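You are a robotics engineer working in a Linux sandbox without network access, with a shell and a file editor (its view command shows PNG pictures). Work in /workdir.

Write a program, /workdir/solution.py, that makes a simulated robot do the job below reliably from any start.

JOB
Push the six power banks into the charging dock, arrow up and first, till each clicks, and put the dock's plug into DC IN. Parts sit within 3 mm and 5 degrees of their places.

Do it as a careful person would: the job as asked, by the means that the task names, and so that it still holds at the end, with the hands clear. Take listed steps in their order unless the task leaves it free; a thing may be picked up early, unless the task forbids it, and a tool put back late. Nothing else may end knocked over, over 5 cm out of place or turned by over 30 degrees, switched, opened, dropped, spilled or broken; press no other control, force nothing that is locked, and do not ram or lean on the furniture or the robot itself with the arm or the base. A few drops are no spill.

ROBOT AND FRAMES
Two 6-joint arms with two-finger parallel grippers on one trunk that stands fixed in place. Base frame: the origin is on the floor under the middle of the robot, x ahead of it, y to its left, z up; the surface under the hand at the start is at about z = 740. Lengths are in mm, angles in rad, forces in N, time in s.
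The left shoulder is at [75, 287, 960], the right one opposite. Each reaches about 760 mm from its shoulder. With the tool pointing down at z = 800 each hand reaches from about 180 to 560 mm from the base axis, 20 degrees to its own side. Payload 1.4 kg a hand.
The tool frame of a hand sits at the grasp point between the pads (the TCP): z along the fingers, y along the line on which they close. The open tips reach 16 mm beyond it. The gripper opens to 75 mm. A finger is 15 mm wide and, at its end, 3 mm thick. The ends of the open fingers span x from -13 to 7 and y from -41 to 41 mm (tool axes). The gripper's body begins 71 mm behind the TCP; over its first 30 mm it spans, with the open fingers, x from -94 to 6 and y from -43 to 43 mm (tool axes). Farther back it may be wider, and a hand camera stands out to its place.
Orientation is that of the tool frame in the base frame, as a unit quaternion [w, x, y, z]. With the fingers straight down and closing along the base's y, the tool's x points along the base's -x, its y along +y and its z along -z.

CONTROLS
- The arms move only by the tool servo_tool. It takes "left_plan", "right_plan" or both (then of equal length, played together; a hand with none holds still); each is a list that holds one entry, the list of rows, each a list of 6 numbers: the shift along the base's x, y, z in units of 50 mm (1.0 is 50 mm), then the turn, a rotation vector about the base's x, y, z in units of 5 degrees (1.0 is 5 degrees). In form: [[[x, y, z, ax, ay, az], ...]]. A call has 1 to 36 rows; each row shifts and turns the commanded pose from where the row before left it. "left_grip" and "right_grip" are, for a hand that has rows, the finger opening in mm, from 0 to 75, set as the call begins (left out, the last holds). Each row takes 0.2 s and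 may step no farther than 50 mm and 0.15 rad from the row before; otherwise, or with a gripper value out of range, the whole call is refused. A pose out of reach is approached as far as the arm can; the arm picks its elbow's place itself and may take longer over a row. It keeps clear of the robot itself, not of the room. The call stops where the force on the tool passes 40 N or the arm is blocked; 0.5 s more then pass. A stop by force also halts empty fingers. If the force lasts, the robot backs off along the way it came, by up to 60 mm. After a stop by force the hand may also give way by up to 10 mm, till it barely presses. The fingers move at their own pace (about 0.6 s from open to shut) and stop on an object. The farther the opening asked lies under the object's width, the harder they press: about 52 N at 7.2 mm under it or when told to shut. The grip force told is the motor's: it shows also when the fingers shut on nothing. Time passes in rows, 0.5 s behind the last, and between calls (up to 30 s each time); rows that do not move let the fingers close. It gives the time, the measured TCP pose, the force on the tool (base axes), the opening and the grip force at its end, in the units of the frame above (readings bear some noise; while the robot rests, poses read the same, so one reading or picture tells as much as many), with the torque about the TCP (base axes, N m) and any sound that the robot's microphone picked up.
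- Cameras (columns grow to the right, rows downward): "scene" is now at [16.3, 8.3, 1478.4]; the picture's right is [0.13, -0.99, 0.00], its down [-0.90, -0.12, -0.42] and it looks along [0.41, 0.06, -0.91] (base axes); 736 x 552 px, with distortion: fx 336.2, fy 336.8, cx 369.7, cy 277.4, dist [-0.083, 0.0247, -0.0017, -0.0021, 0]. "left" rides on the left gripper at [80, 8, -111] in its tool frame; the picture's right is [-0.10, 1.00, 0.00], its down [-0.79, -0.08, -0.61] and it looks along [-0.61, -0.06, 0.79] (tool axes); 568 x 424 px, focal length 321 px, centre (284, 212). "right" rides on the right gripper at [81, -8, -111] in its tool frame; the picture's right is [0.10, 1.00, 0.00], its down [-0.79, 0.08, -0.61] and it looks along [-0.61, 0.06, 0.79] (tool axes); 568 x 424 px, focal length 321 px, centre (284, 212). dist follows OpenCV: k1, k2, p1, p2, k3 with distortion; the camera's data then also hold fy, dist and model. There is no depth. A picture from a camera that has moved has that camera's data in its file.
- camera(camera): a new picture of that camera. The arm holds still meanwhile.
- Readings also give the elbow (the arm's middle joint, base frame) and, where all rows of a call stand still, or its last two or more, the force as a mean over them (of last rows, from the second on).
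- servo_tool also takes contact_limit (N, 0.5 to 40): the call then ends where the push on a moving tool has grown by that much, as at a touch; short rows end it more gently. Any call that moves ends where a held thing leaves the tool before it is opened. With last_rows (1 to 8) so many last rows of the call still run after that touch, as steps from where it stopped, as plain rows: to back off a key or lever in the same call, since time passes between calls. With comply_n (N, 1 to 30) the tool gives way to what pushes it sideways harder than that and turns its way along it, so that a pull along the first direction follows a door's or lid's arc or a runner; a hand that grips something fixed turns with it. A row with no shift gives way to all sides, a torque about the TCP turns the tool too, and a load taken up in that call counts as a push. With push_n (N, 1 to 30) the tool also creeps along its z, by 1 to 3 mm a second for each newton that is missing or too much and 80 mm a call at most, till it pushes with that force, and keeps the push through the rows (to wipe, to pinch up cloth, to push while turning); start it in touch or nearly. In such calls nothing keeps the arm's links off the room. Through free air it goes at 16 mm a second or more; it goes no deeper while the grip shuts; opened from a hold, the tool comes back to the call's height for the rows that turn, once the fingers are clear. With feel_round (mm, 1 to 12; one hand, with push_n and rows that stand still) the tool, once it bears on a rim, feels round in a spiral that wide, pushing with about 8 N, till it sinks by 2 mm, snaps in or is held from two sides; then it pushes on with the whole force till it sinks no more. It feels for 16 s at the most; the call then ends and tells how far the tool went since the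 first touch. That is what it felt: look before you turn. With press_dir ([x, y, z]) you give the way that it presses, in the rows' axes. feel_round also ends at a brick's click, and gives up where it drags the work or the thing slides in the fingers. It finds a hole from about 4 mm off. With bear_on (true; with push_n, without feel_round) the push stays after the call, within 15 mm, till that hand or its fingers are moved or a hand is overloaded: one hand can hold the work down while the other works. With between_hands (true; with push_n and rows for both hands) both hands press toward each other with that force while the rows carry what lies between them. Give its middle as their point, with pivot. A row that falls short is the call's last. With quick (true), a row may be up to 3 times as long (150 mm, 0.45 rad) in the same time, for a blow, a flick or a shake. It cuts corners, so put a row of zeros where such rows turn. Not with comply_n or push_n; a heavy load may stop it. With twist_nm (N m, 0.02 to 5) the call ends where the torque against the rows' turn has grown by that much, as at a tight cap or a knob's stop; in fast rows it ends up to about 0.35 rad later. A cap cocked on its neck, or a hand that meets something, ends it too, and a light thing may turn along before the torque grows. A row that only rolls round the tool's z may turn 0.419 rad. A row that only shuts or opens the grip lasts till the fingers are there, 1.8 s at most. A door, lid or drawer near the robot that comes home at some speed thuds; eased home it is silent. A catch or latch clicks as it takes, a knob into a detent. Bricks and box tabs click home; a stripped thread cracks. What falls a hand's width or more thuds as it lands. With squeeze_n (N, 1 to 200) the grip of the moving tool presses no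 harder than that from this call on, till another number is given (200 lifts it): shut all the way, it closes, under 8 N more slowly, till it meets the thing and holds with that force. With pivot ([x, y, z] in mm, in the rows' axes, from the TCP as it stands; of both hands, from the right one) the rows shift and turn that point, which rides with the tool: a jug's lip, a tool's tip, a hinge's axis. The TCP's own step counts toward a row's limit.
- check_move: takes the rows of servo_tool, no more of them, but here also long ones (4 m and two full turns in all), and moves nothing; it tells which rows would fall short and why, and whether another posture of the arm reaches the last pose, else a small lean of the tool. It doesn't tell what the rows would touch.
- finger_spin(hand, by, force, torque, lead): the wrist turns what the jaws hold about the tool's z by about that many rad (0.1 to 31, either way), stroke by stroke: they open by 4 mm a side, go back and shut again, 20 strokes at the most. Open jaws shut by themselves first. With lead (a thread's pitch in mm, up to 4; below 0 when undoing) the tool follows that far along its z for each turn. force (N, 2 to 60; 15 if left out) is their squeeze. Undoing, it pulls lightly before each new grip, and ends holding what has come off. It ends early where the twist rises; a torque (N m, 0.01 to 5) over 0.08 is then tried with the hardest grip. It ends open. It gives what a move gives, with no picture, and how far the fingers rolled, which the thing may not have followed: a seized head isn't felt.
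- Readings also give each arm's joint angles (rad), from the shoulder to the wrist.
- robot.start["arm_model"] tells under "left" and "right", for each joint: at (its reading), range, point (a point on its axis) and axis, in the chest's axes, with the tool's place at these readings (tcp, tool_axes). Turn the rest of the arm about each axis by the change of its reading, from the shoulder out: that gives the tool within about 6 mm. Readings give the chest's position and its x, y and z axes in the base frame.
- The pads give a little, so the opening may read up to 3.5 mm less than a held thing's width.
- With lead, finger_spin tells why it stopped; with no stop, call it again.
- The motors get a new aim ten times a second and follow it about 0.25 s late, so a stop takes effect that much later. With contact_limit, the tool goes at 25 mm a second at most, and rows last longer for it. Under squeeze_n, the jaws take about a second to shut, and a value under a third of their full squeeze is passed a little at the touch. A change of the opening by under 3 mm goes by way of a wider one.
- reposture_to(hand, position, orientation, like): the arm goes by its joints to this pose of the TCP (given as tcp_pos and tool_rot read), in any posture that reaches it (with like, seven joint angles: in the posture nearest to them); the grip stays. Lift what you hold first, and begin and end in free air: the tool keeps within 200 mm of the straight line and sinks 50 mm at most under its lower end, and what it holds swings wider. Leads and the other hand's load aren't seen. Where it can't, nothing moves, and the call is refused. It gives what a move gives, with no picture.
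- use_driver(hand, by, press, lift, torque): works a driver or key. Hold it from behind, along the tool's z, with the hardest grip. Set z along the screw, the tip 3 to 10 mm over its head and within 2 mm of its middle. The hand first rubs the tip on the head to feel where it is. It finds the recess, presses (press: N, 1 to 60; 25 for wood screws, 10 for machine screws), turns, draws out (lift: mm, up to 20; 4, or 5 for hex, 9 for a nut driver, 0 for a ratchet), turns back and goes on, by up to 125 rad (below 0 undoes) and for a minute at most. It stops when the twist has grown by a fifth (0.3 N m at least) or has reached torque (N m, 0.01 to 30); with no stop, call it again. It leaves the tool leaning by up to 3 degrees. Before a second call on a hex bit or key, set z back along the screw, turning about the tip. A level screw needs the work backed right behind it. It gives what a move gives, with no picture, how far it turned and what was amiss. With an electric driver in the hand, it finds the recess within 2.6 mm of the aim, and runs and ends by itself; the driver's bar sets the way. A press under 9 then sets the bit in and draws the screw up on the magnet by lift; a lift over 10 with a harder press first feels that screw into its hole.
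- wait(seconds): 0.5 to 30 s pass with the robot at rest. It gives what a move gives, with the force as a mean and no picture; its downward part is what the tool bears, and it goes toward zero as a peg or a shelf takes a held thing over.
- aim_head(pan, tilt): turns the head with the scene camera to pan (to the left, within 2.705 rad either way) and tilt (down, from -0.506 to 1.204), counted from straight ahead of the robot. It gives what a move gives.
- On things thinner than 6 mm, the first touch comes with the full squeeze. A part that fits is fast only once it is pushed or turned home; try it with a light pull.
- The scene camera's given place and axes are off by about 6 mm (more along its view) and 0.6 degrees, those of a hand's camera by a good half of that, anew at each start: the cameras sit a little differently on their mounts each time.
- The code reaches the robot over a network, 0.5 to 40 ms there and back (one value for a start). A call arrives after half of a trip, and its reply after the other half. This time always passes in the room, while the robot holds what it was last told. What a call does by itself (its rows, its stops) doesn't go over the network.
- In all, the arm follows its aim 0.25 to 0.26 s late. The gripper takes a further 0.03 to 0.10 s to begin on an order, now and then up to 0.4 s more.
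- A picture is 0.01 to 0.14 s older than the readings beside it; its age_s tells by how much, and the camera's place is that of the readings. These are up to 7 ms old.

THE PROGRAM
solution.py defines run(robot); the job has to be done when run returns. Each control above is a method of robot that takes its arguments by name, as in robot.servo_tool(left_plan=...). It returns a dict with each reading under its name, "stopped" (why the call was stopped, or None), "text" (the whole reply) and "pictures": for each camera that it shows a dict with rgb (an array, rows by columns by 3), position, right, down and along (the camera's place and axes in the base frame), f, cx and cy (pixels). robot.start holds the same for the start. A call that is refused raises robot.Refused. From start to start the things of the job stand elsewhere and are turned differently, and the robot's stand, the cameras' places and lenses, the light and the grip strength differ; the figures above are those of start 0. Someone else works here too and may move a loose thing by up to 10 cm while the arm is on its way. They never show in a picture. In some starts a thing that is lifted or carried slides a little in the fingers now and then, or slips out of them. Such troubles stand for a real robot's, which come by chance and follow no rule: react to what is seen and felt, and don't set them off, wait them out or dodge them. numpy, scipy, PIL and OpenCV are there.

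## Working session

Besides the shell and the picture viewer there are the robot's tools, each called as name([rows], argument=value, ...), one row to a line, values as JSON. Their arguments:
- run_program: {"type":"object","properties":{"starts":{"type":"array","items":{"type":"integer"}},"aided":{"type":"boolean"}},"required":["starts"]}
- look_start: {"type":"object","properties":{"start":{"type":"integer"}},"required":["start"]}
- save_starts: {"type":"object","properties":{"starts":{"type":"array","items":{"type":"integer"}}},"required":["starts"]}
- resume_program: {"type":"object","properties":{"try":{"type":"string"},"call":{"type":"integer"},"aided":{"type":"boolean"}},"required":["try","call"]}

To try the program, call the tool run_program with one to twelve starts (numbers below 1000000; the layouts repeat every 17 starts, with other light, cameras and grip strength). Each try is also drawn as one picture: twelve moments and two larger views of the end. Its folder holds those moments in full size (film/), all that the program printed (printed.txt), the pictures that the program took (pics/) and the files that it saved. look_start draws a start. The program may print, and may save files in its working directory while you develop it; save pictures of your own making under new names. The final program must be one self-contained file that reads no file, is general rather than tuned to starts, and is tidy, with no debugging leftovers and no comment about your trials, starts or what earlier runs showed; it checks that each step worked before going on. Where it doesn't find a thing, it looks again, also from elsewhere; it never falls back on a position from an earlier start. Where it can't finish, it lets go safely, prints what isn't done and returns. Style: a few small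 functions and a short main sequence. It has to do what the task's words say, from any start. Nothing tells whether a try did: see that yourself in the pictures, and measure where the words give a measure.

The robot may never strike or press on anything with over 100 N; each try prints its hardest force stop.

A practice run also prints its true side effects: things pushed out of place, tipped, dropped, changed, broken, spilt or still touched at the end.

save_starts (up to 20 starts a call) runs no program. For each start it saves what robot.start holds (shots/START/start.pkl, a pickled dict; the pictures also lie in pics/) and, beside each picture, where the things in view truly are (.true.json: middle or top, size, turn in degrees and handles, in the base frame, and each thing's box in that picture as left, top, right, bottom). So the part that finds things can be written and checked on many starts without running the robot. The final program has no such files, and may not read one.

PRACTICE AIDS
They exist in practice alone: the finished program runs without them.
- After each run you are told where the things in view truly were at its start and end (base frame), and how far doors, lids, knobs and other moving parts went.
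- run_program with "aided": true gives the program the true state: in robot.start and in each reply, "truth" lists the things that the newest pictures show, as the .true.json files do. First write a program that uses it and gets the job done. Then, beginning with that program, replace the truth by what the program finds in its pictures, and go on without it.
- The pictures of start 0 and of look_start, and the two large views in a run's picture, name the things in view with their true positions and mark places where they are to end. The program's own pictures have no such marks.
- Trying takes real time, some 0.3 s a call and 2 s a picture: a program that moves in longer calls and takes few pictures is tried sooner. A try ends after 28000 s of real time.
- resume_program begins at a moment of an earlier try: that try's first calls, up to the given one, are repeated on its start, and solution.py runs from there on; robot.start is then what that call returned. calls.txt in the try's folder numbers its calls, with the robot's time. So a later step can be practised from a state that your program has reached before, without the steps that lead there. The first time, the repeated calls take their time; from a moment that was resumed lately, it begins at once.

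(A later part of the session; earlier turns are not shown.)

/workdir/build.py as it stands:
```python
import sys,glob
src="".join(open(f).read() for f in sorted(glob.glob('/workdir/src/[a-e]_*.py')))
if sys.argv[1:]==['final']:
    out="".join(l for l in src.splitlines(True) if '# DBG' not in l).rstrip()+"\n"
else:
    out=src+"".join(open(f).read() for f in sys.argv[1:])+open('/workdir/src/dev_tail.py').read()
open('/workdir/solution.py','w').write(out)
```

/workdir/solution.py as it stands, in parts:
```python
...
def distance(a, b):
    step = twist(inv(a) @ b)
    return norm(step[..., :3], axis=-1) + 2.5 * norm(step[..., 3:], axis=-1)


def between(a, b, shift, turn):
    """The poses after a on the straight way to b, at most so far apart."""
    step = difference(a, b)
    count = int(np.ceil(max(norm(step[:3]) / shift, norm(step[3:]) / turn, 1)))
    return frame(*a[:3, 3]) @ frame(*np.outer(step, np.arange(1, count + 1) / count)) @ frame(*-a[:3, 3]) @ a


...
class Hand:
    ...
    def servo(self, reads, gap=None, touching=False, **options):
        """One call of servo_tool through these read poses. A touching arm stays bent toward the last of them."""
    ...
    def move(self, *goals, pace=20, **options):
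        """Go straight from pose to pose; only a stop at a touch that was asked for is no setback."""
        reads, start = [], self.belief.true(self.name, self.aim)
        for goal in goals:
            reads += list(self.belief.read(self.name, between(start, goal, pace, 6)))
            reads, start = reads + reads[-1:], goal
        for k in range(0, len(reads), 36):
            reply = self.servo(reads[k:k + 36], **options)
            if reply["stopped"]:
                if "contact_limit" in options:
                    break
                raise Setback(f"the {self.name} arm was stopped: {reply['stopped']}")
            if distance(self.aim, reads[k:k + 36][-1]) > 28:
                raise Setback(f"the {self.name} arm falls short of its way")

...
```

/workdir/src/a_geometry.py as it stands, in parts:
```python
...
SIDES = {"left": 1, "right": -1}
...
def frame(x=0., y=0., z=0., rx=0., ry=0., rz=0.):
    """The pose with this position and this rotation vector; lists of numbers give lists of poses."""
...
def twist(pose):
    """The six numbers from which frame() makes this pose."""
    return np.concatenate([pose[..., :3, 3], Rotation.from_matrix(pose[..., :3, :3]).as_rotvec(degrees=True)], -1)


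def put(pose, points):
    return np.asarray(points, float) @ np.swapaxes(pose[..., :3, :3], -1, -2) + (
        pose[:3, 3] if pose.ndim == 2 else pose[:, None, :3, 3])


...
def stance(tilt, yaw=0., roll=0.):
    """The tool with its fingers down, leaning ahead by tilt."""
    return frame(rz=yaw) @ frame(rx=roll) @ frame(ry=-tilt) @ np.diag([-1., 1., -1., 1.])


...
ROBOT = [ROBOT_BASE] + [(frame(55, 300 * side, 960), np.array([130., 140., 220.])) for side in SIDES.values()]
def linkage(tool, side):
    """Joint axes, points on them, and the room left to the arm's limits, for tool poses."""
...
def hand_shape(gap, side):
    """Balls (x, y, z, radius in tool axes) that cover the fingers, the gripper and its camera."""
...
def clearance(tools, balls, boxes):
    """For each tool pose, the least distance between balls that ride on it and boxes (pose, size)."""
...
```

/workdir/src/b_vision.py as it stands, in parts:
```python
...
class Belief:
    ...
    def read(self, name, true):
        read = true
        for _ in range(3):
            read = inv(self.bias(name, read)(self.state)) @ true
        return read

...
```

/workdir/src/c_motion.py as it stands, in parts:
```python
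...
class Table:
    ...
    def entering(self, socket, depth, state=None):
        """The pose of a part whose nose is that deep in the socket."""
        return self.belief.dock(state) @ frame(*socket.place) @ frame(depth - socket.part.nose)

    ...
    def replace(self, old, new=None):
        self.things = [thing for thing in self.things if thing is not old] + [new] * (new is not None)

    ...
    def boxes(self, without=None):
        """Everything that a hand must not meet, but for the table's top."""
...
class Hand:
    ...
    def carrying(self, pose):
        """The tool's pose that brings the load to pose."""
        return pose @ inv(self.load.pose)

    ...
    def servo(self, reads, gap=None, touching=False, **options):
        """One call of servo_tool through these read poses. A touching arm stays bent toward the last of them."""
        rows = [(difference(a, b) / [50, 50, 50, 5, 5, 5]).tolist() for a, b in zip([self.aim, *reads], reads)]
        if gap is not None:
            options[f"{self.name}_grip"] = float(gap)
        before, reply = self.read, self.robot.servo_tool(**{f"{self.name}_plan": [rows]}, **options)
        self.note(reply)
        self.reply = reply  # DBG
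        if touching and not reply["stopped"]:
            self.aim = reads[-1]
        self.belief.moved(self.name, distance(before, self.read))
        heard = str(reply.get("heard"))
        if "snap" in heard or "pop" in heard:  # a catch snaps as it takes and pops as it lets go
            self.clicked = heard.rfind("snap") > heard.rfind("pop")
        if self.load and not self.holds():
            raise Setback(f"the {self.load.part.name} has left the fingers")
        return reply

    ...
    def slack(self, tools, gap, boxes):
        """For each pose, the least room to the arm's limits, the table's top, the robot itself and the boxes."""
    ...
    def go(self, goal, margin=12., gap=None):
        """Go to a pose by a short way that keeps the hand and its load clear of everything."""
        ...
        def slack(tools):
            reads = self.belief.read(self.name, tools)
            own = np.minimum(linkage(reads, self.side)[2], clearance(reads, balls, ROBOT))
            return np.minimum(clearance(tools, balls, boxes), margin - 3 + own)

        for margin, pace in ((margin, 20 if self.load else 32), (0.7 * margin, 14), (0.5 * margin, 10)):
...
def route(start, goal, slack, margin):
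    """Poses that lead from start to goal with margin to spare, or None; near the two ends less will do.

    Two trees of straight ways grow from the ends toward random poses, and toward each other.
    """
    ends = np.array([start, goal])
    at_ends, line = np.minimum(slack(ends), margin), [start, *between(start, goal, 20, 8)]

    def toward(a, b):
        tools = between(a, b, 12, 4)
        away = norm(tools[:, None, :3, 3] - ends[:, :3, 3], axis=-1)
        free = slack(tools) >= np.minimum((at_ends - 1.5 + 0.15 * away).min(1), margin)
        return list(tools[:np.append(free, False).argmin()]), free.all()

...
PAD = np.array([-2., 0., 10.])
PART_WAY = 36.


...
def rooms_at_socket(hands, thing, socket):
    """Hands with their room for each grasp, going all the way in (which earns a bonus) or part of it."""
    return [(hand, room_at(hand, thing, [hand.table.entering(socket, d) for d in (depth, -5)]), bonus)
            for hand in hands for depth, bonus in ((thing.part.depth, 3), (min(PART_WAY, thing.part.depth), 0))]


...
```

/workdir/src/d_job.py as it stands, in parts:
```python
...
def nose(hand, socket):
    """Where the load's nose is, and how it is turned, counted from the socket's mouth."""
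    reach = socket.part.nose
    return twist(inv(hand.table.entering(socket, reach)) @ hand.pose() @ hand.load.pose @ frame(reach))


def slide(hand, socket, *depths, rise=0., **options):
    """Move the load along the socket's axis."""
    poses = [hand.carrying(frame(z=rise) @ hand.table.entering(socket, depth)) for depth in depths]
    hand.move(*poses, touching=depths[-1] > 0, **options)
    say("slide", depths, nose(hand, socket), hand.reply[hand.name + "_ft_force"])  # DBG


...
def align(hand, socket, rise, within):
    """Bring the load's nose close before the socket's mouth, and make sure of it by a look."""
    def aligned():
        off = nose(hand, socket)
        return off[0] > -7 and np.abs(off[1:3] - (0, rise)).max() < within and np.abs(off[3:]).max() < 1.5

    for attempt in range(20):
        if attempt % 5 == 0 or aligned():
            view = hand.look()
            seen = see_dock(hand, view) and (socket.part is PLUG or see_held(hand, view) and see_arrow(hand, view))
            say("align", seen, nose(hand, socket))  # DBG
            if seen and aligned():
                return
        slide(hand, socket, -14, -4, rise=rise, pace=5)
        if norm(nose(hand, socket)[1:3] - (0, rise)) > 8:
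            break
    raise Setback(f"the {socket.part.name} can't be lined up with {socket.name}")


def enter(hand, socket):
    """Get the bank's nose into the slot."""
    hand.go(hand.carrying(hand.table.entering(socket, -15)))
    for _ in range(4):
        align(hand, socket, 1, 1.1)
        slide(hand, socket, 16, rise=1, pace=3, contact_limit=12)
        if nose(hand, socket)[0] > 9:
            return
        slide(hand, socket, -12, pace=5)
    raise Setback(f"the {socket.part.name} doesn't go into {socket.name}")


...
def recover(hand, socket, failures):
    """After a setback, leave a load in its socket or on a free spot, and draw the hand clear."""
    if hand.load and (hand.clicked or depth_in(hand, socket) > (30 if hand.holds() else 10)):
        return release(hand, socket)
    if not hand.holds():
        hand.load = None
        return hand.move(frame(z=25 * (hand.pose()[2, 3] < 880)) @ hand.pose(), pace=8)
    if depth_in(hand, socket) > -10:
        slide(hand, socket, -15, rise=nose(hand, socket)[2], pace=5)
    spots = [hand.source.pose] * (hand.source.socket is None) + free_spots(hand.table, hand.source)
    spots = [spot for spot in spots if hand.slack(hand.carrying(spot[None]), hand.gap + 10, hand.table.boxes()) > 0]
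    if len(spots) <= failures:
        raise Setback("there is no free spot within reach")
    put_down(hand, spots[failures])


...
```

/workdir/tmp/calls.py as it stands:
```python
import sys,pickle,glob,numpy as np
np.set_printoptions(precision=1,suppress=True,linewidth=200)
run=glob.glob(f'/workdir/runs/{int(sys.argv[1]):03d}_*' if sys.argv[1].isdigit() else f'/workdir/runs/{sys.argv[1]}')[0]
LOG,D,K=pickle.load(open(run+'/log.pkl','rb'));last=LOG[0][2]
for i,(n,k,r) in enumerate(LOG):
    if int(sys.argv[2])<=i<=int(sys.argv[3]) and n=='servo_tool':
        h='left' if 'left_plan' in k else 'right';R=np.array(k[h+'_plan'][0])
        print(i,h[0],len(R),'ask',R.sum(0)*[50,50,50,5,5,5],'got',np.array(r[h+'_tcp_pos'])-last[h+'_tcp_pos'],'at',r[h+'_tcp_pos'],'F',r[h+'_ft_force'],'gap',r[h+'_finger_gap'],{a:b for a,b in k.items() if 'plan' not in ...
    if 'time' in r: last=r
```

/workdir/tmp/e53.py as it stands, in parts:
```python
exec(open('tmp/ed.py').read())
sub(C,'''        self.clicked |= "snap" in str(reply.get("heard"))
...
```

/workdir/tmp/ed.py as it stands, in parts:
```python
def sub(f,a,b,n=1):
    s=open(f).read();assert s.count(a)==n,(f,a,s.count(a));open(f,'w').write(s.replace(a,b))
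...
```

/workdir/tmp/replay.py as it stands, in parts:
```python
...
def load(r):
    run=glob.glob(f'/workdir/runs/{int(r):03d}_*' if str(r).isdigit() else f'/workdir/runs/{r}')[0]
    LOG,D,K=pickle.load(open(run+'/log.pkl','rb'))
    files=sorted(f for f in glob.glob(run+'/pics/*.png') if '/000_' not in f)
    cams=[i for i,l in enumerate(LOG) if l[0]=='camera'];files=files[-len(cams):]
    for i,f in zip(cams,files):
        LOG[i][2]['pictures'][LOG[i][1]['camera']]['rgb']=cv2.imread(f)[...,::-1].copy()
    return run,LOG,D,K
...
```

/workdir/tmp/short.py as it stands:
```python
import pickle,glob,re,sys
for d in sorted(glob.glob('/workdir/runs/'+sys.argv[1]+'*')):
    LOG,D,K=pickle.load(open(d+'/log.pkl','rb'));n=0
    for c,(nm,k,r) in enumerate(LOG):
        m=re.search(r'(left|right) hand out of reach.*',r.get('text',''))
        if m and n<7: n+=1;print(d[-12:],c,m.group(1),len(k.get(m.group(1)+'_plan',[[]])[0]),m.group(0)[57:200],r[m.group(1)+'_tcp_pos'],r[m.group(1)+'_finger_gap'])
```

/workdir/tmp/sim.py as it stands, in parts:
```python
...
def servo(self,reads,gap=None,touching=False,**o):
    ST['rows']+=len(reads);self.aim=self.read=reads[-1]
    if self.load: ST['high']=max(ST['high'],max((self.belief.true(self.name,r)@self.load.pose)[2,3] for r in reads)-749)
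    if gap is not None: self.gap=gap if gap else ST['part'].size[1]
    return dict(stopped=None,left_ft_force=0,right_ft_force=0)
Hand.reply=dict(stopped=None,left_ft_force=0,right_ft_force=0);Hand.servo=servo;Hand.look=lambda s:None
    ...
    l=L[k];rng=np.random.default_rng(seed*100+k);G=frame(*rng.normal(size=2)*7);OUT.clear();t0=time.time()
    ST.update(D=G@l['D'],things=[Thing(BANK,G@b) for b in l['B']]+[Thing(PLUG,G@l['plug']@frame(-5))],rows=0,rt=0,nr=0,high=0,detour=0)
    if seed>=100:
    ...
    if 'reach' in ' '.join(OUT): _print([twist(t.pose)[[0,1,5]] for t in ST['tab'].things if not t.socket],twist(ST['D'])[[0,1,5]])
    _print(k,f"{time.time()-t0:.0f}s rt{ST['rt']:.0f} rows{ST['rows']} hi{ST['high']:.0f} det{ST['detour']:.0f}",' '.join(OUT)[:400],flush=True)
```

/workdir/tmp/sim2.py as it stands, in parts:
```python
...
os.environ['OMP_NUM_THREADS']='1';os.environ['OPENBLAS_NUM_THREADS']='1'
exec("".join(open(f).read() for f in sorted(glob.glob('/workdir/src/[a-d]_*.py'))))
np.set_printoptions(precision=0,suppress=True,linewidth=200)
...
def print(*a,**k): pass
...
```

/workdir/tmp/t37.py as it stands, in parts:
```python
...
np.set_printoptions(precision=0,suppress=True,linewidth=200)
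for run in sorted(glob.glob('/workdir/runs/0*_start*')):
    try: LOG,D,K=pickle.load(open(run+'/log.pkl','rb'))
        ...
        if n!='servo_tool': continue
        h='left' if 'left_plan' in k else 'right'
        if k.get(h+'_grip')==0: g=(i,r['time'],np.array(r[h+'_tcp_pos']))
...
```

View /workdir/tmp/a.png

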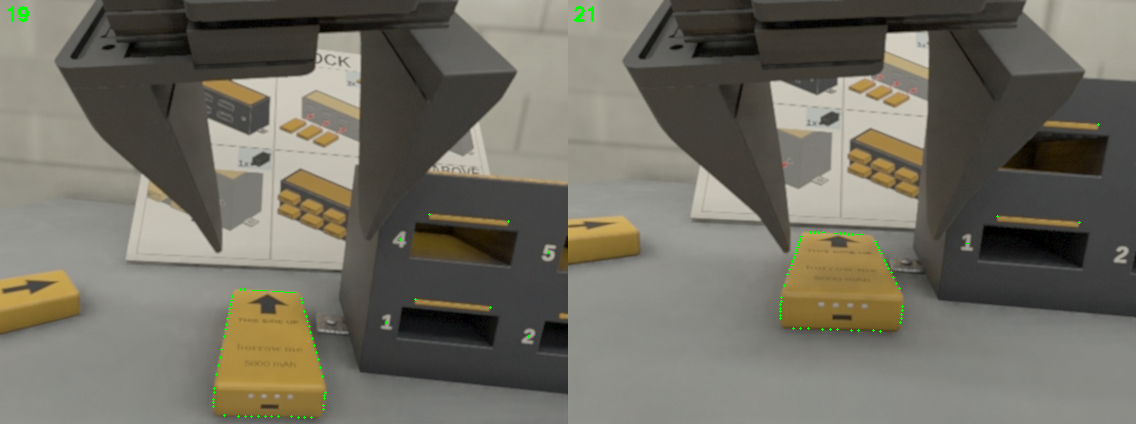

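```bash
cd /workdir && cat tmp/ed.py && cp -r src tmp/src_bak6 && python - <<'EOF'
exec(open('tmp/ed.py').read())
sub(C,"""            own = np.minimum(linkage(reads, self.side)[2], clearance(reads, balls, ROBOT))
            return np.minimum(clearance(tools, balls, boxes), margin - 3 + own)
""","""            own = np.array([linkage(reads, self.side)[2], clearance(reads, balls, ROBOT)])
            return np.vstack([margin - 3 + own] + [clearance(tools, balls, [box]) for box in boxes]).T
""")
sub(C,'''    """Poses that lead from start to goal with margin to spare, or None; near the two ends less will do.

    Two trees of straight ways grow from the ends toward random poses, and toward each other.
''','''    """Poses that lead from start to goal with margin to spare at each obstacle, or None.

    Near an end, less will do for the obstacles that are close to it. Two trees of straight ways grow
    from the ends toward random poses, and toward each other.
''')
sub(C,"""        away = norm(tools[:, None, :3, 3] - ends[:, :3, 3], axis=-1)
        free = slack(tools) >= np.minimum((at_ends - 1.5 + 0.15 * away).min(1), margin)
""","""        away = norm(tools[:, None, :3, 3] - ends[:, :3, 3], axis=-1, keepdims=True)
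        free = (slack(tools) >= np.minimum((at_ends - 1.5 + 0.15 * away).min(1), margin)).all(1)
""")
EOF
(python tmp/sim.py 1 0 3 5 8 9 > tmp/o1.txt 2>&1 & python tmp/sim.py 2 0 3 5 8 9 > tmp/o2.txt 2>&1; wait); cat tmp/o1.txt tmp/o2.txt
```

```text
def sub(f,a,b,n=1):
    s=open(f).read();assert s.count(a)==n,(f,a,s.count(a));open(f,'w').write(s.replace(a,b))
A,B,C,D=('/workdir/src/'+x for x in('a_geometry.py','b_vision.py','c_motion.py','d_job.py'))
0 59s rt43 rows1292 hi131 det459 l3/a0t42r l8/a-35t42+ r7/a0t42 l8/a-35t42+ l4/a-10t32 l8/a-35t42+ l12/a-40t32 r6/a30t28> r12/a-40t32 l-1/a30t39rB> r12/a-40t32 r12/a-6t38
3 59s rt41 rows1215 hi122 det241 l6/a20t32> l9/a-10t38 l8/a-35t42+ r5/a0t42 l8/a-35t42+ l9/a-10t38 l8/a-35t42+ l12/a-40t32 l12/a-40t32 l6/a30t0> r12/a-40t32 r12/a-6t38
5 77s rt55 rows1413 hi102 det555 r3/a-10t35r l8/a-35t42+ l7/a0t42 l8/a-35t42+ l4/a0t7B> r7/a0t42 r8/a-35t42+ r9/a-40t32r l6/a-28t42> r11/a-40t28 l5/a30t0> r8/a-10t24 r9/a-40t32+ r12/a-6t38
8 47s rt34 rows1038 hi97 det242 l4/a-28t42r l8/a-28t38 l8/a-35t42+ r6/a-35t38 l12/a-40t32 l12/a-40t32 r6/a20t0> r11/a-40t24 r12/a-6t38
9 50s rt37 rows1241 hi108 det474 r9/a-10t38 l8/a-35t42+ l9/a-10t38 l8/a-35t42+ l9/a-10t38 l8/a-35t42+ l12/a-40t32 l10/a-10t32 l9/a-40t32+ r6/a30t0> r9/a-10t24 l9/a-40t32+ r12/a-6t38
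0 43s rt30 rows1163 hi106 det374 l5/a-10t42r l8/a-35t42+ l9/a-10t38 l8/a-35t42+ l9/a-10t38 l8/a-35t42+ l12/a-40t32 r6/a-35t4 l9/a-40t32+ l2/a0t35rB> l12/a-40t32 r12/a-6t38
3 54s rt40 rows1297 hi112 det216 l4/a20t32> l7/a-10t35 l8/a-35t42+ r0/a-40t18 l8/a-35t42+ l7/a0t42 l8/a-35t42+ l12/a-40t32 l12/a-40t32 l2/a30t0r> r7/a-28t7 l9/a-40t32+ r12/a-6t38
5 89s rt52 rows1477 hi113 det205 r3/a-10t35r l8/a-35t42+ l4/a0t7B> r7/a-10t35 l8/a-35t42+ l4/a-20t42> r7/a-10t35 l8/a-35t42+ l12/a-40t32 r9/a-40t32r l6/a30t0> r12/a-40t32 r12/a-6t38
8 60s rt45 rows1336 hi80 det371 l4/a-40t35r> l7/a-10t35 l8/a-35t42+ l0/a-10t42r l8/a-35t42+ r6/a-10t35 l8/a-35t42+ l12/a-40t32 l11/a-40t24 l-1/a30t0r> r8/a-10t21 l9/a-40t32+ r12/a-6t38
9 57s rt45 rows1278 hi114 det460 r7/a-10t35 l8/a-35t42+ l7/a-10t35 l8/a-35t42+ l7/a-10t35 l8/a-35t42+ l10/a-10t32 l9/a-40t32+ l6/a-10t32r l9/a-40t32+ l2/a30t0r> r8/a-10t21 l9/a-40t32+ r12/a-6t38
```

```bash
cd /workdir && python - <<'EOF'
s=open('tmp/sim.py').read()
s=s.replace("    ST['rows']+=len(reads);self.aim=self.read=reads[-1]\n","""    ST['rows']+=len(reads);self.aim=self.read=reads[-1]
    own=clearance(np.array(reads),hand_shape(self.gap,self.side),ROBOT).min();ST['own']=min(ST['own'],own)
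    if own<1: OUT.append(f'[own{own:.0f}]')
""").replace("rows=0,rt=0","own=99,rows=0,rt=0").replace("det{ST['detour']:.0f}","det{ST['detour']:.0f} own{ST['own']:.0f}")
open('tmp/sim.py','w').write(s)
exec(open('tmp/ed.py').read())
sub(C,"for d in (depth, -5)])","for d in (depth, -STAND_OFF)])")
sub(C,"PART_WAY = 36.\n","STAND_OFF, PART_WAY = 13., 36.  # a nose before its socket; a bank so deep that it stays in by itself\n")
sub(D,"slide(hand, socket, -14, -4, rise=rise, pace=5)","slide(hand, socket, -STAND_OFF, -4, rise=rise, pace=5)")
sub(D,"    hand.go(hand.carrying(hand.table.entering(socket, -15)))","    hand.go(hand.carrying(hand.table.entering(socket, -STAND_OFF)))")
sub(D,"        slide(hand, socket, -12, pace=5)","        slide(hand, socket, -STAND_OFF, pace=5)")
sub(D,"        slide(hand, socket, -15, rise=nose(hand, socket)[2], pace=5)","        slide(hand, socket, -STAND_OFF, rise=nose(hand, socket)[2], pace=5)")
EOF
grep -n -- "-1[0-9]" src/d_job.py | grep -n "slide\|entering"
(python tmp/sim.py 1 0 3 5 8 9 > tmp/o1.txt 2>&1 & python tmp/sim.py 2 0 3 5 8 9 > tmp/o2.txt 2>&1; wait); cat tmp/o1.txt tmp/o2.txt
```

```text
5:364:    hand.go(hand.carrying(frame(z=-11) @ hand.table.entering(socket, -15)))
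6:373:        slide(hand, socket, -12, rise=nose(hand, socket)[2], pace=4)
0 153s rt80 rows1615 hi111 det450 own3 l-0/a0t32r> r3/a0t38 l8/a-35t42+ l-0/a0t32> r3/a0t38 l8/a-35t42+ r-0/a30t28> r3/a0t38 l8/a-35t42+ l12/a-40t32 l9/a-10t28 l9/a-40t32+ l-1/a30t39rB> r12/a-40t32 r12/a-6t38
3 94s rt62 rows1201 hi126 det250 own3 l4/a20t32> l7/a0t42 l8/a-35t42+ r0/a-40t18 l8/a-35t42+ l7/a0t42 l8/a-35t42+ l12/a-40t32 l11/a-40t28 l6/a30t0> r12/a-40t32 r12/a-6t38
5 129s rt84 rows1438 hi124 det350 own3 r1/a0t42r l8/a-35t42+ r3/a0t42 l8/a-35t42+ l-0/a0t7B> r3/a0t38 r8/a-35t42+ l11/a-40t28 l6/a-28t42> r11/a-40t28 l5/a30t0> r8/a-10t24 r9/a-40t32+ r12/a-6t38
8 78s rt57 rows1148 hi101 det384 own3 l3/a-20t42r l8/a-35t42+ l8/a-20t42 l8/a-35t42+ r6/a-10t35 l8/a-35t42+ l12/a-40t32 l12/a-40t32 r6/a20t0> r11/a-40t24 r12/a-6t38
9 80s rt60 rows1190 hi113 det337 own3 r7/a0t42 l8/a-35t42+ l7/a-10t35 l8/a-35t42+ l7/a-10t35 l8/a-35t42+ l11/a-40t28 l11/a-40t28 r6/a30t0> r9/a-10t24 l9/a-40t32+ r12/a-6t38
0 50s rt37 rows1172 hi113 det444 own3 l3/a0t42r l8/a-35t42+ l7/a0t42 l8/a-35t42+ l7/a0t42 l8/a-35t42+ l12/a-40t32 r6/a-35t4 l9/a-40t32+ l2/a0t35rB> l12/a-40t32 r12/a-6t38
3 56s rt37 rows1353 hi117 det359 own3 l1/a20t32> l4/a-10t32 l8/a-35t42+ r1/a0t32> l4/a-10t32 l8/a-35t42+ l3/a-10t32 l8/a-35t42+ l12/a-40t32 l12/a-40t32 l2/a30t0r> r7/a-28t7 l9/a-40t32+ r12/a-6t38
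5 135s rt85 rows1484 hi106 det287 own3 r1/a0t42r l8/a-35t42+ l3/a0t7B> r6/a0t42 l8/a-35t42+ l3/a-20t42> r6/a0t42 l8/a-35t42+ l12/a-40t32 r9/a-40t32r l6/a30t0> r12/a-40t32 r12/a-6t38
8 114s rt89 rows1443 hi134 det364 own3 l3/a-40t35r> l6/a0t42 l8/a-35t42+ l3/a-40t32> l6/a0t42 l8/a-35t42+ r4/a-10t32 l8/a-35t42+ l12/a-40t32 l11/a-40t24 l-1/a30t0r> r8/a-10t21 l9/a-40t32+ r12/a-6t38
9 93s rt74 rows1334 hi144 det391 own3 r5/a0t42 l8/a-35t42+ r5/a0t42 l8/a-35t42+ l5/a0t42 l8/a-35t42+ l10/a-10t32 l9/a-40t32+ l6/a-10t32r l9/a-40t32+ l2/a30t0r> r8/a-10t21 l9/a-40t32+ r12/a-6t38
```

```bash
cd /workdir && for r in 021 022 024 025; do python tmp/short.py $r | cut -c1-170; done; python tmp/calls.py 027_start102 94 99 | cut -c1-200; python tmp/calls.py 027_start93 45 49| cut -c1-200;  python tmp/calls.py 027_start111 100 106| cut -c1-200; python - <<'EOF'
import pickle
LOG,D,K=pickle.load(open('/workdir/runs/027_start111/log.pkl','rb'))
print(LOG[96][2]['text'][:900])
EOF
```

```text
/021_start19 14 left 2  row 1 (row 1: joint 4 at its end (1 is at the shoulder); short by 4.0 mm and 0.017 rad) [161.3, 505.4, 1018.9] 75.0
/021_start19 45 left 2  row 1 (row 1: joint 4 at its end (1 is at the shoulder); short by 3.0 mm and 0.017 rad) [160.5, 508.8, 1020.1] 74.7
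/021_start19 92 left 2  row 1 (row 1: joint 4 at its end (1 is at the shoulder); short by 4.0 mm and 0.017 rad) [159.6, 510.8, 1017.2] 75.1
/021_start19 136 left 2  row 1 (row 1: joint 4 at its end (1 is at the shoulder); short by 4.0 mm and 0.017 rad) [160.1, 509.8, 1016.4] 75.1
/021_start19 168 left 2  row 1 (row 1: joint 4 at its end (1 is at the shoulder); short by 4.0 mm and 0.0 rad) [160.7, 510.6, 1016.4] 75.1
/022_start28 69 right 24 : row 22 (row 22: joint 4 at its end (1 is at the shoulder); short by 15.0 mm and 0.087 rad) [314.9, -268.7, 999.6] 75.0
/022_start28 90 right 33 : row 28 (row 28: joint 4 at its end (1 is at the shoulder); short by 3.0 mm and 0.052 rad) [307.5, -265.2, 1004.5] 75.0
/022_start28 111 right 25 : row 23 (row 23: joint 4 at its end (1 is at the shoulder); short by 7.0 mm and 0.035 rad) [310.7, -265.0, 1003.7] 75.0
/022_start28 132 right 20 : row 16 (row 16: joint 4 at its end (1 is at the shoulder); short by 8.0 mm and 0.105 rad) [307.4, -264.3, 998.8] 75.0
/022_start28 153 right 33 : row 27 (row 27: joint 4 at its end (1 is at the shoulder); short by 3.0 mm and 0.052 rad) [302.4, -259.5, 1001.1] 75.0
/022_start28 174 right 22 : row 20 (row 20: joint 4 at its end (1 is at the shoulder); short by 13.0 mm and 0.105 rad) [297.4, -237.3, 1002.6] 75.0
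/022_start28 195 right 19 : row 17 (row 17: joint 4 at its end (1 is at the shoulder); short by 9.0 mm and 0.035 rad) [309.9, -266.4, 1005.0] 75.0
/022_start29 184 left 33  row 28 (row 28: joint 4 at its end (1 is at the shoulder); short by 3.0 mm and 0.052 rad) [323.0, 261.0, 1004.1] 74.5
/022_start29 202 left 16  row 15 (row 15: joint 4 at its end (1 is at the shoulder); short by 24.0 mm and 0.087 rad) [317.6, 260.1, 994.3] 74.5
/022_start29 220 left 21  row 17 (row 17: joint 4 at its end (1 is at the shoulder); short by 3.0 mm and 0.052 rad) [320.5, 255.4, 1001.2] 74.5
/022_start29 238 left 24  row 20 (row 20: joint 4 at its end (1 is at the shoulder); short by 3.0 mm and 0.052 rad) [312.3, 248.3, 998.4] 74.5
/022_start29 256 left 27  row 26 (row 26: joint 4 at its end (1 is at the shoulder); short by 15.0 mm and 0.07 rad) [317.2, 250.9, 992.6] 74.5
/024_start70 8 left 24  row 22 (row 22: joint 4 at its end (1 is at the shoulder); short by 10.0 mm and 0.035 rad) [166.6, 469.1, 1028.1] 75.0
/024_start70 13 left 28  row 25 (row 25: joint 4 at its end (1 is at the shoulder); short by 6.0 mm and 0.052 rad) [168.7, 477.4, 1028.4] 75.0
/024_start70 185 left 4  row 1 (row 1: joint 4 at its end (1 is at the shoulder); short by 7.0 mm and 0.052 rad) [168.1, 479.7, 1027.3] 75.0
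/024_start71 13 right 19 : row 18 (row 18: joint 4 at its end (1 is at the shoulder); short by 8.0 mm and 0.035 rad) [164.1, -499.1, 1020.6] 75.1
/024_start71 15 right 2 : row 1 (row 1: joint 4 at its end (1 is at the shoulder); short by 5.0 mm and 0.035 rad) [163.1, -501.5, 1020.7] 75.1
/024_start71 32 right 24 : row 23 (row 23: joint 4 at its end (1 is at the shoulder); short by 7.0 mm and 0.017 rad) [163.7, -496.7, 1019.0] 74.8
/024_start71 58 right 2 : row 1 (row 1: joint 4 at its end (1 is at the shoulder); short by 7.0 mm and 0.017 rad) [162.5, -501.1, 1019.0] 74.8
/024_start71 93 right 21 : row 20 (row 20: joint 4 at its end (1 is at the shoulder); short by 5.0 mm and 0.017 rad) [164.8, -504.2, 1019.6] 74.9
/024_start71 104 right 2 : row 1 (row 1: joint 4 at its end (1 is at the shoulder); short by 5.0 mm and 0.017 rad) [164.0, -505.2, 1019.6] 74.9
/024_start71 113 right 2 : row 1 (row 1: joint 4 at its end (1 is at the shoulder); short by 3.0 mm and 0.017 rad) [163.1, -505.7, 1019.5] 74.9
/024_start78 156 left 5  row 3 (row 3: joint 4 at its end (1 is at the shoulder); short by 7.0 mm and 0.0 rad) [416.7, -73.8, 857.3] 64.5
/024_start78 157 left 5  row 3 (row 3: joint 4 at its end (1 is at the shoulder); short by 7.0 mm and 0.0 rad) [417.1, -76.3, 871.6] 64.5
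/025_start90 239 right 17 : row 13 (row 13: the arm would meet the robot's body; short by 4.0 mm and 0.017 rad) [205.6, -219.3, 869.6] 0.0
/025_start90 249 right 19 : row 16 (row 16: the arm would meet the robot's body; short by 22.0 mm and 0.035 rad) [203.6, -239.9, 859.1] 0.0
/025_start90 259 right 18 : row 15 (row 15: the arm would meet the robot's body; short by 13.0 mm and 0.017 rad) [201.0, -198.0, 866.9] 0.0
/025_start90 269 right 17 : row 14 (row 14: the arm would meet the robot's body; short by 9.0 mm and 0.017 rad) [202.7, -227.1, 852.2] 0.0
/025_start90 279 right 18 : row 15 (row 15: the arm would meet the robot's body; short by 18.0 mm and 0.052 rad) [202.5, -223.3, 849.8] 0.0
/025_start90 289 right 23 : row 18 (row 18: the arm would meet the robot's body; short by 8.0 mm and 0.07 rad) [194.6, -206.1, 858.7] 0.0
/025_start90 299 right 18 : row 15 (row 15: the arm would meet the robot's body; short by 5.0 mm and 0.0 rad) [204.9, -217.8, 846.2] 0.0
94 r 6 ask [-0.2 -0.3 34.  -0.   0.   0. ] got [-1.5  0.  29.9] at [298.5, -16.7, 791.6] F [0.3, -0.2, -2.8] gap 51.3 {}  t 244.1
96 r 12 ask [14.8  8.3  1.9 -1.5 -4.6 50.5] got [6.4 4.2 1. ] at [304.9, -12.5, 792.6] F [1.7, 2.9, -0.8] gap 51.3 {}  t 246.2
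97 l 2 ask [-0.  0.  0.  0.  0. -0.] got [0. 0. 0.] at [178.8, 545.9, 1019.4] F [-0.1, -0.6, -1.0] gap 75.2 {}  t 247.2
98 r 5 ask [ -7.1  -5.7  -9.4   0.    0.8 -23.1] got [-6.4 -5.  -8.7] at [298.5, -17.5, 784.0] F [0.4, -2.1, -0.1] gap 51.3 {}  t 249.2
46 r 20 ask [  22.1   83.2   -4.8    5.     6.1 -111.7] got [19.7 76.7 -3.6] at [316.5, 55.7, 791.9] F [-1.9, -2.6, -0.7] gap 51.4 {}  t 116.6
47 l 2 ask [ 0. -0.  0. -0.  0. -0.] got [0. 0. 0.] at [179.8, 544.8, 1020.1] F [-0.1, -0.8, -0.6] gap 74.7 {}  t 117.5
48 r 19 ask [-18.6 -75.6  -7.8  -3.9  -5.7 103. ] got [-16.9 -75.6  -7. ] at [299.6, -19.9, 784.9] F [-2.0, -1.6, -0.8] gap 51.4 {}  t 122.4
100 r 2 ask [ 0.  0.  0. -0. -0. -0.] got [0.  0.  0.1] at [180.5, -545.8, 1019.8] F [0.1, 1.0, -0.7] gap 75.1 {}  t 307.5
101 l 31 ask [-140.1  712.   238.6  -12.9   25.    47.1] got [-140.5  711.7  240.4] at [179.6, 544.7, 1021.8] F [-1.8, -3.6, -1.6] gap 74.9 {'left_grip': 75.0}  t 325.5
102 r 2 ask [-0.5  0.8  0.2  0.  -0.2 -0. ] got [0.3 0.3 0. ] at [180.9, -545.6, 1019.9] F [0.1, -1.4, 0.5] gap 75.1 {'right_grip': 75.0}  t 326.5
104 r 4 ask [ 0.  0.  0.  0.  0. -0.] got [-0.8  0.7  0. ] at [180.1, -544.9, 1019.9] F [-0.2, -0.4, -0.3] gap 62.9 {'right_grip': 63.0}  t 330.1
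105 r 18 ask [ 151.3  383.9 -198.6   -9.6  -25.    51. ] got [ 149.8  383.7 -200.9] at [329.9, -161.2, 819.0] F [-1.5, -0.1, 1.7] gap 62.9 {'right_grip': 63.0}  t 335.9
time: 301.9
left_tcp_pos: [319.5, -167.1, 797.1]
left_tool_rot: [0.347, -0.023, 0.937, -0.019]
left_ft_force: [0.2, 0.0, -2.1]
left_moment: [0.01, 0.04, -0.04]
left_finger_gap: 50.7
left_gripper_force: 49.8
left_joint angles: [1.19, 0.965, 0.0, 1.204, 0.642, 2.211, 1.131]
left_elbow: [146.8, 83.1, 1112.2]
left hand out of reach, approached as far as the arm can: row 1 (row 1: the arm would meet the robot's body; short by 7.0 mm and 0.087 rad)
right_tcp_pos: [180.5, -545.6, 1019.6]
right_tool_rot: [0.093, 0.42, 0.902, -0.045]
right_ft_force: [0.4, -0.7, 0.5]
right_moment: [-0.02, -0.02, -0.02]
right_finger_gap: 75.1
right_gripper_force: 0.0
right_joint angles: [-1.107, -0.007, 0.0, 1.66, 1.286, 1.525, -0.23]
right_elbow: [69.6, -315.9, 1224.7]
left joints allow a turn about the tool's z of: [3.316, -0.873]
chest position: [-0.1, 0.1, 960.2]
chest axes: [[1.0, 0.0, 0.0], [0.0, 1.0, 0.0], [
```

```bash
cd /workdir && cat > tmp/t41.py <<'EOF'
import sys,glob,pickle,re
exec("".join(open(f).read() for f in sorted(glob.glob('/workdir/src/[a-d]_*.py'))))
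np.set_printoptions(precision=1,suppress=True,linewidth=200)
def rd(r,h):
    w,x,y,z=r[h+'_tool_rot'];return frame(*r[h+'_tcp_pos'],*Rotation.from_quat([x,y,z,w]).as_rotvec(degrees=True))
for run in sorted(glob.glob('/workdir/runs/0*')):
    try: LOG,D,K=pickle.load(open(run+'/log.pkl','rb'))
    except Exception: continue
    last=LOG[0][2]
    for i,(n,k,r) in enumerate(LOG):
        if n=='servo_tool':
            h='left' if 'left_plan' in k else 'right';R=np.array(k[h+'_plan'][0])*[50,50,50,5,5,5]
            p=rd(last,h);P=[]
            for row in R:
                q=frame(0,0,0,*row[3:])@p;q[:3,3]=p[:3,3]+row[:3];p=q;P.append(p)
            balls=hand_shape(last[h+'_finger_gap'],SIDES[h]);c=clearance(np.array(P),balls,ROBOT)
            m=re.search(r"row (\d+): the arm would meet",r['text'])
            if m:
                j=int(m.group(1))-1
                cb=[clearance(np.array(P[j:j+1]),balls[b:b+1],ROBOT)[0] for b in range(len(balls))]
                print('FAIL',run[-13:],i,h,j,c[max(j-2,0):j+1],'end',clearance(rd(r,h)[None],balls,ROBOT),'ball',balls[np.argmin(cb)],'cam',put(P[j],[86,8*SIDES[h],-123]),twist(P[j]@inv(stance(0)))[3:])
            elif c.min()<2.5 and not r['stopped']:
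                j=c.argmin();print('ok  ',run[-13:],i,h,j,c[j].round(1),'cam',put(P[j],[86,8*SIDES[h],-123]),twist(P[j]@inv(stance(0)))[3:])
        if 'time' in r: last=r
EOF
python tmp/t41.py | grep -v 025_start90 | tail -70
```

```text
ok   s/020_start51 82 left 18 0.8 cam [178.8 -20.8 846.3] [ -2.2 -31.5  -2.4]
ok   s/020_start51 84 left 1 1.3 cam [179.3 -22.3 847.8] [ -2.5 -31.6  -2.3]
ok   s/020_start51 85 left 1 1.4 cam [179.4 -22.1 847.7] [ -2.5 -31.6  -2.3]
ok   s/020_start51 87 left 1 2.5 cam [180.5 -22.2 846.8] [ -2.4 -31.8  -1.9]
ok   s/020_start51 88 left 2 2.3 cam [180.3 -22.  846.9] [ -2.4 -31.8  -2. ]
ok   s/020_start51 123 left 0 1.7 cam [ 179.7 -102.1  847.8] [ -2.5 -32.   -1.7]
ok   s/020_start51 206 right 13 2.2 cam [ 142.4 -376.1 1063.4] [  9.9 -10.3  27.5]
ok   s/021_start26 92 left 10 -1.6 cam [ 176.4 -159.4  839.1] [ -2.5 -36.4   2.5]
ok   s/021_start26 94 left 0 -2.3 cam [ 175.7 -161.1  841.2] [ -2.5 -36.6   2.5]
ok   s/021_start56 116 right 0 2.5 cam [ 180.5 -218.5  818.4] [ -0.6 -45.3   5.1]
ok   s/024_start68 43 left 9 1.5 cam [179.5  55.8 845.1] [ -2.6 -32.3  -1.5]
ok   s/024_start68 73 left 20 0.9 cam [178.9 -21.8 846.7] [ -2.7 -31.6  -1.7]
ok   s/024_start68 75 left 0 1.4 cam [179.4 -22.3 848.5] [ -3.  -31.5  -1.8]
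ok   s/024_start68 77 left 1 2.4 cam [180.4 -22.5 848.4] [ -2.7 -31.6  -1.3]
ok   s/024_start68 105 left 30 2.1 cam [ 180.1 -100.4  847.5] [ -2.4 -31.4  -1.7]
ok   s/024_start68 107 left 0 2.1 cam [ 180.1 -102.   849.1] [ -2.7 -31.5  -1.5]
ok   s/024_start68 108 left 1 2.4 cam [ 180.4 -101.9  848.9] [ -2.7 -31.5  -1.5]
ok   s/024_start71 47 left 9 0.3 cam [178.3   6.3 828.1] [  1.6 -40.4  -1.7]
ok   s/024_start71 49 left 0 -1.1 cam [176.9   5.4 829.8] [  1.4 -40.3  -2.1]
ok   s/024_start71 50 left 1 -0.8 cam [177.2   5.6 829.6] [  1.5 -40.4  -2.1]
ok   s/024_start71 52 left 1 -0.2 cam [177.8   6.1 829.7] [  1.5 -40.4  -1.7]
ok   s/024_start71 198 left 1 2.2 cam [153.2 -70.8 883.2] [ -0.1 -38.7  -1.6]
ok   s/024_start76 43 left 14 0.1 cam [178.1  55.4 836.8] [ -1.5 -36.   -0.5]
ok   s/024_start76 45 left 1 0.8 cam [178.8  56.5 837.2] [ -1.3 -35.9  -0.8]
ok   s/024_start76 46 left 2 0.8 cam [178.8  56.3 837.2] [ -1.3 -35.9  -0.7]
ok   s/024_start76 47 left 2 0.9 cam [178.9  56.3 837.2] [ -1.3 -35.9  -0.7]
ok   s/024_start77 74 right 31 2.1 cam [180.1 -95.9 826. ] [ -1.4 -36.2   2.1]
ok   s/024_start77 118 left 32 1.8 cam [ 179.8 -161.1  820.8] [ -2.4 -43.8   2.6]
ok   s/024_start77 120 left 0 0.6 cam [ 178.6 -162.4  822.1] [ -2.4 -44.    2.6]
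ok   s/024_start77 121 left 1 1.0 cam [ 179.  -162.3  821.9] [ -2.3 -44.    2.6]
ok   s/024_start77 122 left 1 1.2 cam [ 179.2 -162.2  821.8] [ -2.3 -44.    2.6]
ok   s/024_start77 123 left 1 1.5 cam [ 179.5 -162.1  821.7] [ -2.3 -44.    2.6]
ok   s/025_start88 95 left 13 1.6 cam [179.6 -69.1 828.7] [  1.  -40.2  -2.5]
ok   s/025_start88 97 left 0 2.5 cam [180.5 -71.  831.7] [  1.1 -40.4  -2.3]
ok   s/025_start88 204 left 0 2.1 cam [157.3 -70.4 883.1] [ -0.3 -38.2  -1.4]
ok   s/025_start88 205 left 1 2.3 cam [152.4 -70.2 883.3] [ -0.2 -38.2  -1.6]
ok   s/025_start88 206 left 2 2.2 cam [152.4 -70.1 883.2] [ -0.1 -38.2  -1.6]
ok   /027_start102 27 left 13 1.0 cam [179.   49.7 823.2] [  5.2 -42.4  -4.6]
ok   /027_start102 29 left 0 -0.0 cam [178.   49.1 825.6] [  5.3 -42.2  -4.7]
ok   /027_start102 30 left 2 0.0 cam [178.   49.1 825.5] [  5.3 -42.3  -4.7]
ok   /027_start102 32 left 1 0.9 cam [178.9  49.6 824.8] [  5.7 -42.5  -4.4]
ok   /027_start102 75 left 22 1.2 cam [179.2 -21.9 845.4] [ -2.2 -31.8  -1.8]
FAIL /027_start102 76 left 2 [7.9 7.1 7.6] end [-1.9] ball [  86.    8. -123.   21.] cam [185.6 -32.2 854. ] [  8.8 -34.9  12.8]
ok   /027_start102 77 left 0 -1.6 cam [176.4 -27.2 849.8] [ -1.  -31.7   4.4]
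FAIL /027_start102 96 right 4 [ 7.6  2.8 -0.8] end [0.8] ball [  86.   -8. -123.   21.] cam [177.2  35.4 851.7] [ -0.7 -32.3 -27.3]
ok   /027_start105 45 left 10 1.1 cam [179.1   6.7 826.6] [  2.1 -40.4  -2.3]
ok   /027_start105 47 left 0 -0.3 cam [177.7   6.1 828.4] [  1.7 -40.6  -2.3]
ok   /027_start105 111 left 15 -1.3 cam [ 176.7 -149.9  830.4] [  0.6 -40.6  -2.4]
ok   /027_start105 113 left 0 -2.5 cam [ 175.5 -150.8  833.1] [  0.6 -40.7  -2.6]
ok   /027_start105 114 left 2 -2.2 cam [ 175.8 -150.5  832.8] [  0.7 -40.7  -2.6]
ok   /027_start105 116 left 1 -2.0 cam [ 176.  -151.1  828.3] [  1.2 -42.8  -2.1]
ok   /027_start107 137 right 0 -4.5 cam [ 173.5 -211.8  820.5] [  6.1 -42.1  14.9]
ok   /027_start107 166 right 2 2.4 cam [ 180.4 -225.8  821. ] [  7.1 -45.9   2. ]
ok   /027_start110 48 left 0 2.4 cam [180.4  56.3 836.7] [ -1.3 -36.3  -0.9]
ok   /027_start110 80 right 0 1.1 cam [179.1 -22.6 822.5] [  4.3 -43.9  -3. ]
ok   /027_start111 60 right 30 1.8 cam [179.8 -95.1 827.8] [ -2.1 -35.9   2.1]
ok   /027_start111 93 left 19 -0.4 cam [ 177.6 -160.6  838.7] [ -2.6 -37.2   2.8]
FAIL /027_start111 95 left 1 [-3.3 -6.1] end [-4.1] ball [  86.    8. -123.   21.] cam [ 171.9 -162.9  830.9] [ -2.5 -44.3   3.1]
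FAIL /027_start111 96 left 0 [-4.4] end [-4.1] ball [  86.    8. -123.   21.] cam [ 173.6 -142.3  833.6] [ -3.8 -40.8  -2. ]
ok   /027_start111 98 left 0 -3.2 cam [ 174.8 -162.1  818.1] [ -2.2 -40.6   2.9]
FAIL /027_start111 99 left 0 [-6.4] end [-3.5] ball [  86.    8. -123.   21.] cam [ 171.6 -162.1  825.9] [ -2.2 -40.6   2.9]
ok   /027_start111 101 left 0 -3.4 cam [ 174.6 -172.3  831.1] [ -0.8 -38.7   7.2]
ok   /027_start119 27 left 13 2.3 cam [180.3  49.2 822.8] [  4.8 -42.8  -4.1]
ok   /027_start119 29 left 0 1.5 cam [179.5  49.8 824.4] [  4.8 -42.8  -4.4]
FAIL s/027_start93 46 right 18 [-0.2 -1.7 -1.6] end [-1.] ball [  86.   -8. -123.   21.] cam [176.4  54.2 837.8] [  3.9 -36.5  -2.9]
ok   s/027_start93 48 right 0 1.0 cam [179.    8.7 838.4] [  7.7 -36.2  11.4]
ok   s/027_start93 96 left 15 1.3 cam [179.3  55.5 836.3] [ -1.8 -36.2  -0.2]
ok   s/027_start93 98 left 0 -2.5 cam [175.5  54.7 828.5] [ -1.1 -40.6  -0.2]
ok   s/027_start93 99 left 2 -2.4 cam [175.6  54.5 828.5] [ -1.2 -40.6  -0.1]
ok   s/027_start94 96 left 0 1.6 cam [ 179.6 -161.1  823.2] [ -2.7 -43.9   2.5]
```

```bash
cd /workdir && python - <<'EOF'
exec(open('tmp/ed.py').read())
sub(C,"STAND_OFF, PART_WAY = 13., 36.  # a nose before its socket; a bank so deep that it stays in by itself\n","BEFORE, PART_WAY = -8., 36.  # depths of a nose: safely before its socket, and so far in that a bank stays there\n")
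sub(C,"for d in (depth, -STAND_OFF)])","for d in (depth, BEFORE)])")
sub(C,"""            own = np.array([linkage(reads, self.side)[2], clearance(reads, balls, ROBOT)])
            return np.vstack([margin - 3 + own] + [clearance(tools, balls, [box]) for box in boxes]).T
""","""            own = np.array([linkage(reads, self.side)[2] - 3, clearance(reads, balls, ROBOT) - 5])
            return np.vstack([margin + own] + [clearance(tools, balls, [box]) for box in boxes]).T
""")
sub(D,"""def slide(hand, socket, *depths, rise=0., **options):
""","""def stand_off(hand, socket):
    \"\"\"The depth at which the load waits before the socket: as far back as there is room for the hand.\"\"\"
    table, depths = hand.table, np.arange(-14., BEFORE)
    room = hand.slack(hand.carrying(table.entering(socket, depths)), hand.gap + 10, table.boxes())
    return depths[room > 3].min(initial=BEFORE)


def slide(hand, socket, *depths, rise=0., **options):
""")
sub(D,"slide(hand, socket, -STAND_OFF, -4, rise=rise, pace=5)","slide(hand, socket, stand_off(hand, socket), -4, rise=rise, pace=5)")
sub(D,"    hand.go(hand.carrying(hand.table.entering(socket, -STAND_OFF)))","    hand.go(hand.carrying(hand.table.entering(socket, stand_off(hand, socket))))")
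sub(D,"        slide(hand, socket, -STAND_OFF, pace=5)","        slide(hand, socket, stand_off(hand, socket), pace=5)")
sub(D,"        slide(hand, socket, -STAND_OFF, rise=nose(hand, socket)[2], pace=5)","        slide(hand, socket, stand_off(hand, socket), rise=nose(hand, socket)[2], pace=5)")
EOF
grep -n "STAND_OFF" src/*.py
(python tmp/sim.py 1 0 3 5 8 9 > tmp/o1.txt 2>&1 & python tmp/sim.py 2 0 3 5 8 9 > tmp/o2.txt 2>&1; wait); cat tmp/o1.txt tmp/o2.txt
```

```text
0 172s rt122 rows1438 hi112 det395 own3 l2/a0t32r> r5/a0t42 l8/a-35t42+ r5/a0t42 ~ l8/a-35t42+ l3/a0t38 l8/a-35t42+ l12/a-40t32 r6/a30t28> r12/a-40t32 l-1/a30t39rB> r12/a-40t32 r12/a-6t38
3 72s rt48 rows1226 hi130 det336 own3 l4/a20t32> l7/a-10t35 l8/a-35t42+ r3/a0t38 l8/a-35t42+ l7/a-10t35 l8/a-35t42+ l12/a-40t32 l12/a-40t32 l6/a30t0> r12/a-40t32 r12/a-6t38
5 103s rt74 rows1412 hi102 det365 own3 r3/a-10t35r l8/a-35t42+ l4/a-10t32 ~ l8/a-35t42+ l3/a0t7B> r6/a0t42 r8/a-35t42+ r9/a-40t32r l6/a-28t42> r11/a-40t28 l5/a30t0> r8/a-10t24 r9/a-40t32+ r12/a-6t38
8 73s rt52 rows1160 hi122 det256 own5 l4/a-28t39r l8/a-35t42+ l8/a-20t42 l8/a-35t42+ r6/a-10t35 l8/a-35t42+ l12/a-40t32 l12/a-40t32 r6/a20t0> r11/a-40t24 r12/a-6t38
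9 74s rt56 rows1258 hi136 det582 own5 r7/a-10t35 l8/a-35t42+ l9/a-10t38 l8/a-35t42+ l9/a-10t38 l8/a-35t42+ l12/a-40t32 l10/a-10t32 l9/a-40t32+ r6/a30t0> r9/a-10t24 l9/a-40t32+ r12/a-6t38
0 81s rt61 rows1176 hi109 det448 own5 l3/a-10t42 l8/a-35t42+ l8/a-10t38 l8/a-35t42+ l8/a-10t38 l8/a-35t42+ l12/a-40t32 r6/a-35t4 l9/a-40t32+ l2/a0t35rB> l12/a-40t32 r12/a-6t38
3 69s rt51 rows1291 hi113 det307 own3 l4/a20t32> l7/a0t42 l8/a-35t42+ r0/a-40t18 l8/a-35t42+ l7/a0t42 l8/a-35t42+ l12/a-40t32 l12/a-40t32 l2/a30t0r> r7/a-28t7 l9/a-40t32+ r12/a-6t38
5 116s rt76 rows1470 hi119 det228 own5 r3/a-10t35r l8/a-35t42+ l4/a0t7B> r7/a-10t35 l8/a-35t42+ l4/a-20t42> r7/a-10t35 l8/a-35t42+ l12/a-40t32 r9/a-40t32r l6/a30t0> r12/a-40t32 r12/a-6t38
8 124s rt101 rows1444 hi135 det340 own4 l4/a-40t35r> l7/a-10t35 l8/a-35t42+ l4/a-40t32> l7/a-10t35 l8/a-35t42+ r6/a-10t35 l8/a-35t42+ l12/a-40t32 l11/a-40t24 l-1/a30t0r> r8/a-10t21 l9/a-40t32+ r12/a-6t38
9 89s rt69 rows1275 hi165 det487 own4 r7/a0t42 l8/a-35t42+ l7/a0t42 l8/a-35t42+ l7/a0t42 l8/a-35t42+ l10/a-10t32 l9/a-40t32+ l6/a-10t32r l9/a-40t32+ l2/a30t0r> r8/a-10t21 l9/a-40t32+ r12/a-6t38
```

```bash
cd /workdir && python - <<'EOF'
exec(open('tmp/ed.py').read())
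sub(C,"""        for k in range(0, len(reads), 36):
            reply = self.servo(reads[k:k + 36], **options)
""","""        for stretch in (reads[k:k + 36] for k in range(0, len(reads), 36)):
            reply = self.servo(stretch, **options)
""")
sub(C,"""            if distance(self.aim, reads[k:k + 36][-1]) > 28:
""","""            if distance(self.aim, stretch[-1]) > 28:
                if "out of reach" not in reply["text"]:  # something holds the arm back, so stop pushing at it
                    self.aim = stretch[-1]
                    self.servo(between(self.aim, self.read, 20, 6))
""")
EOF
python build.py && grep -c "" solution.py && python - <<'EOF'
import pickle,glob
for run in ['027_start102','027_start70','027_start107']:
    LOG,D,K=pickle.load(open(f'/workdir/runs/{run}/log.pkl','rb'))
    for i in {'027_start102':[75],'027_start70':[23],'027_start107':[110,111,112]}[run]:
        print(run,i,[l[:150] for l in LOG[i][2]['text'].split('\n') if not any(w in l for w in ('_tcp','_rot','_ft','moment','gap','gripper_f','angles','elbow','chest','head'))])
EOF
```

```text
1479
027_start102 75 ['time: 198.2', "left joints allow a turn about the tool's z of: [3.142, -1.047]"]
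027_start70 23 ['time: 54.9', "left joints allow a turn about the tool's z of: [2.618, -1.396]"]
027_start107 110 ['time: 278.0', "right joints allow a turn about the tool's z of: [1.745, -2.443]"]
027_start107 111 ['time: 279.2', 'left_mean force: [-0.26, 0.03, -0.17]', 'right_mean force: [-14.81, -0.83, 19.44]', "left joints allow a turn about the tool's z of: [1.92, -2.443]", 'stops so far: 1, the hardest at 40 N', 'stopped in row 2 (right hand): the force on the tool passed its limit at 40 N (the readings are from after the stop); the commanded pose is now the me']
027_start107 112 ['time: 280.2', 'left_mean force: [-0.35, -0.16, 0.08]', 'right_mean force: [-6.79, -2.31, 7.36]', "left joints allow a turn about the tool's z of: [1.92, -2.443]", 'stops so far: 1, the hardest at 40 N']
```

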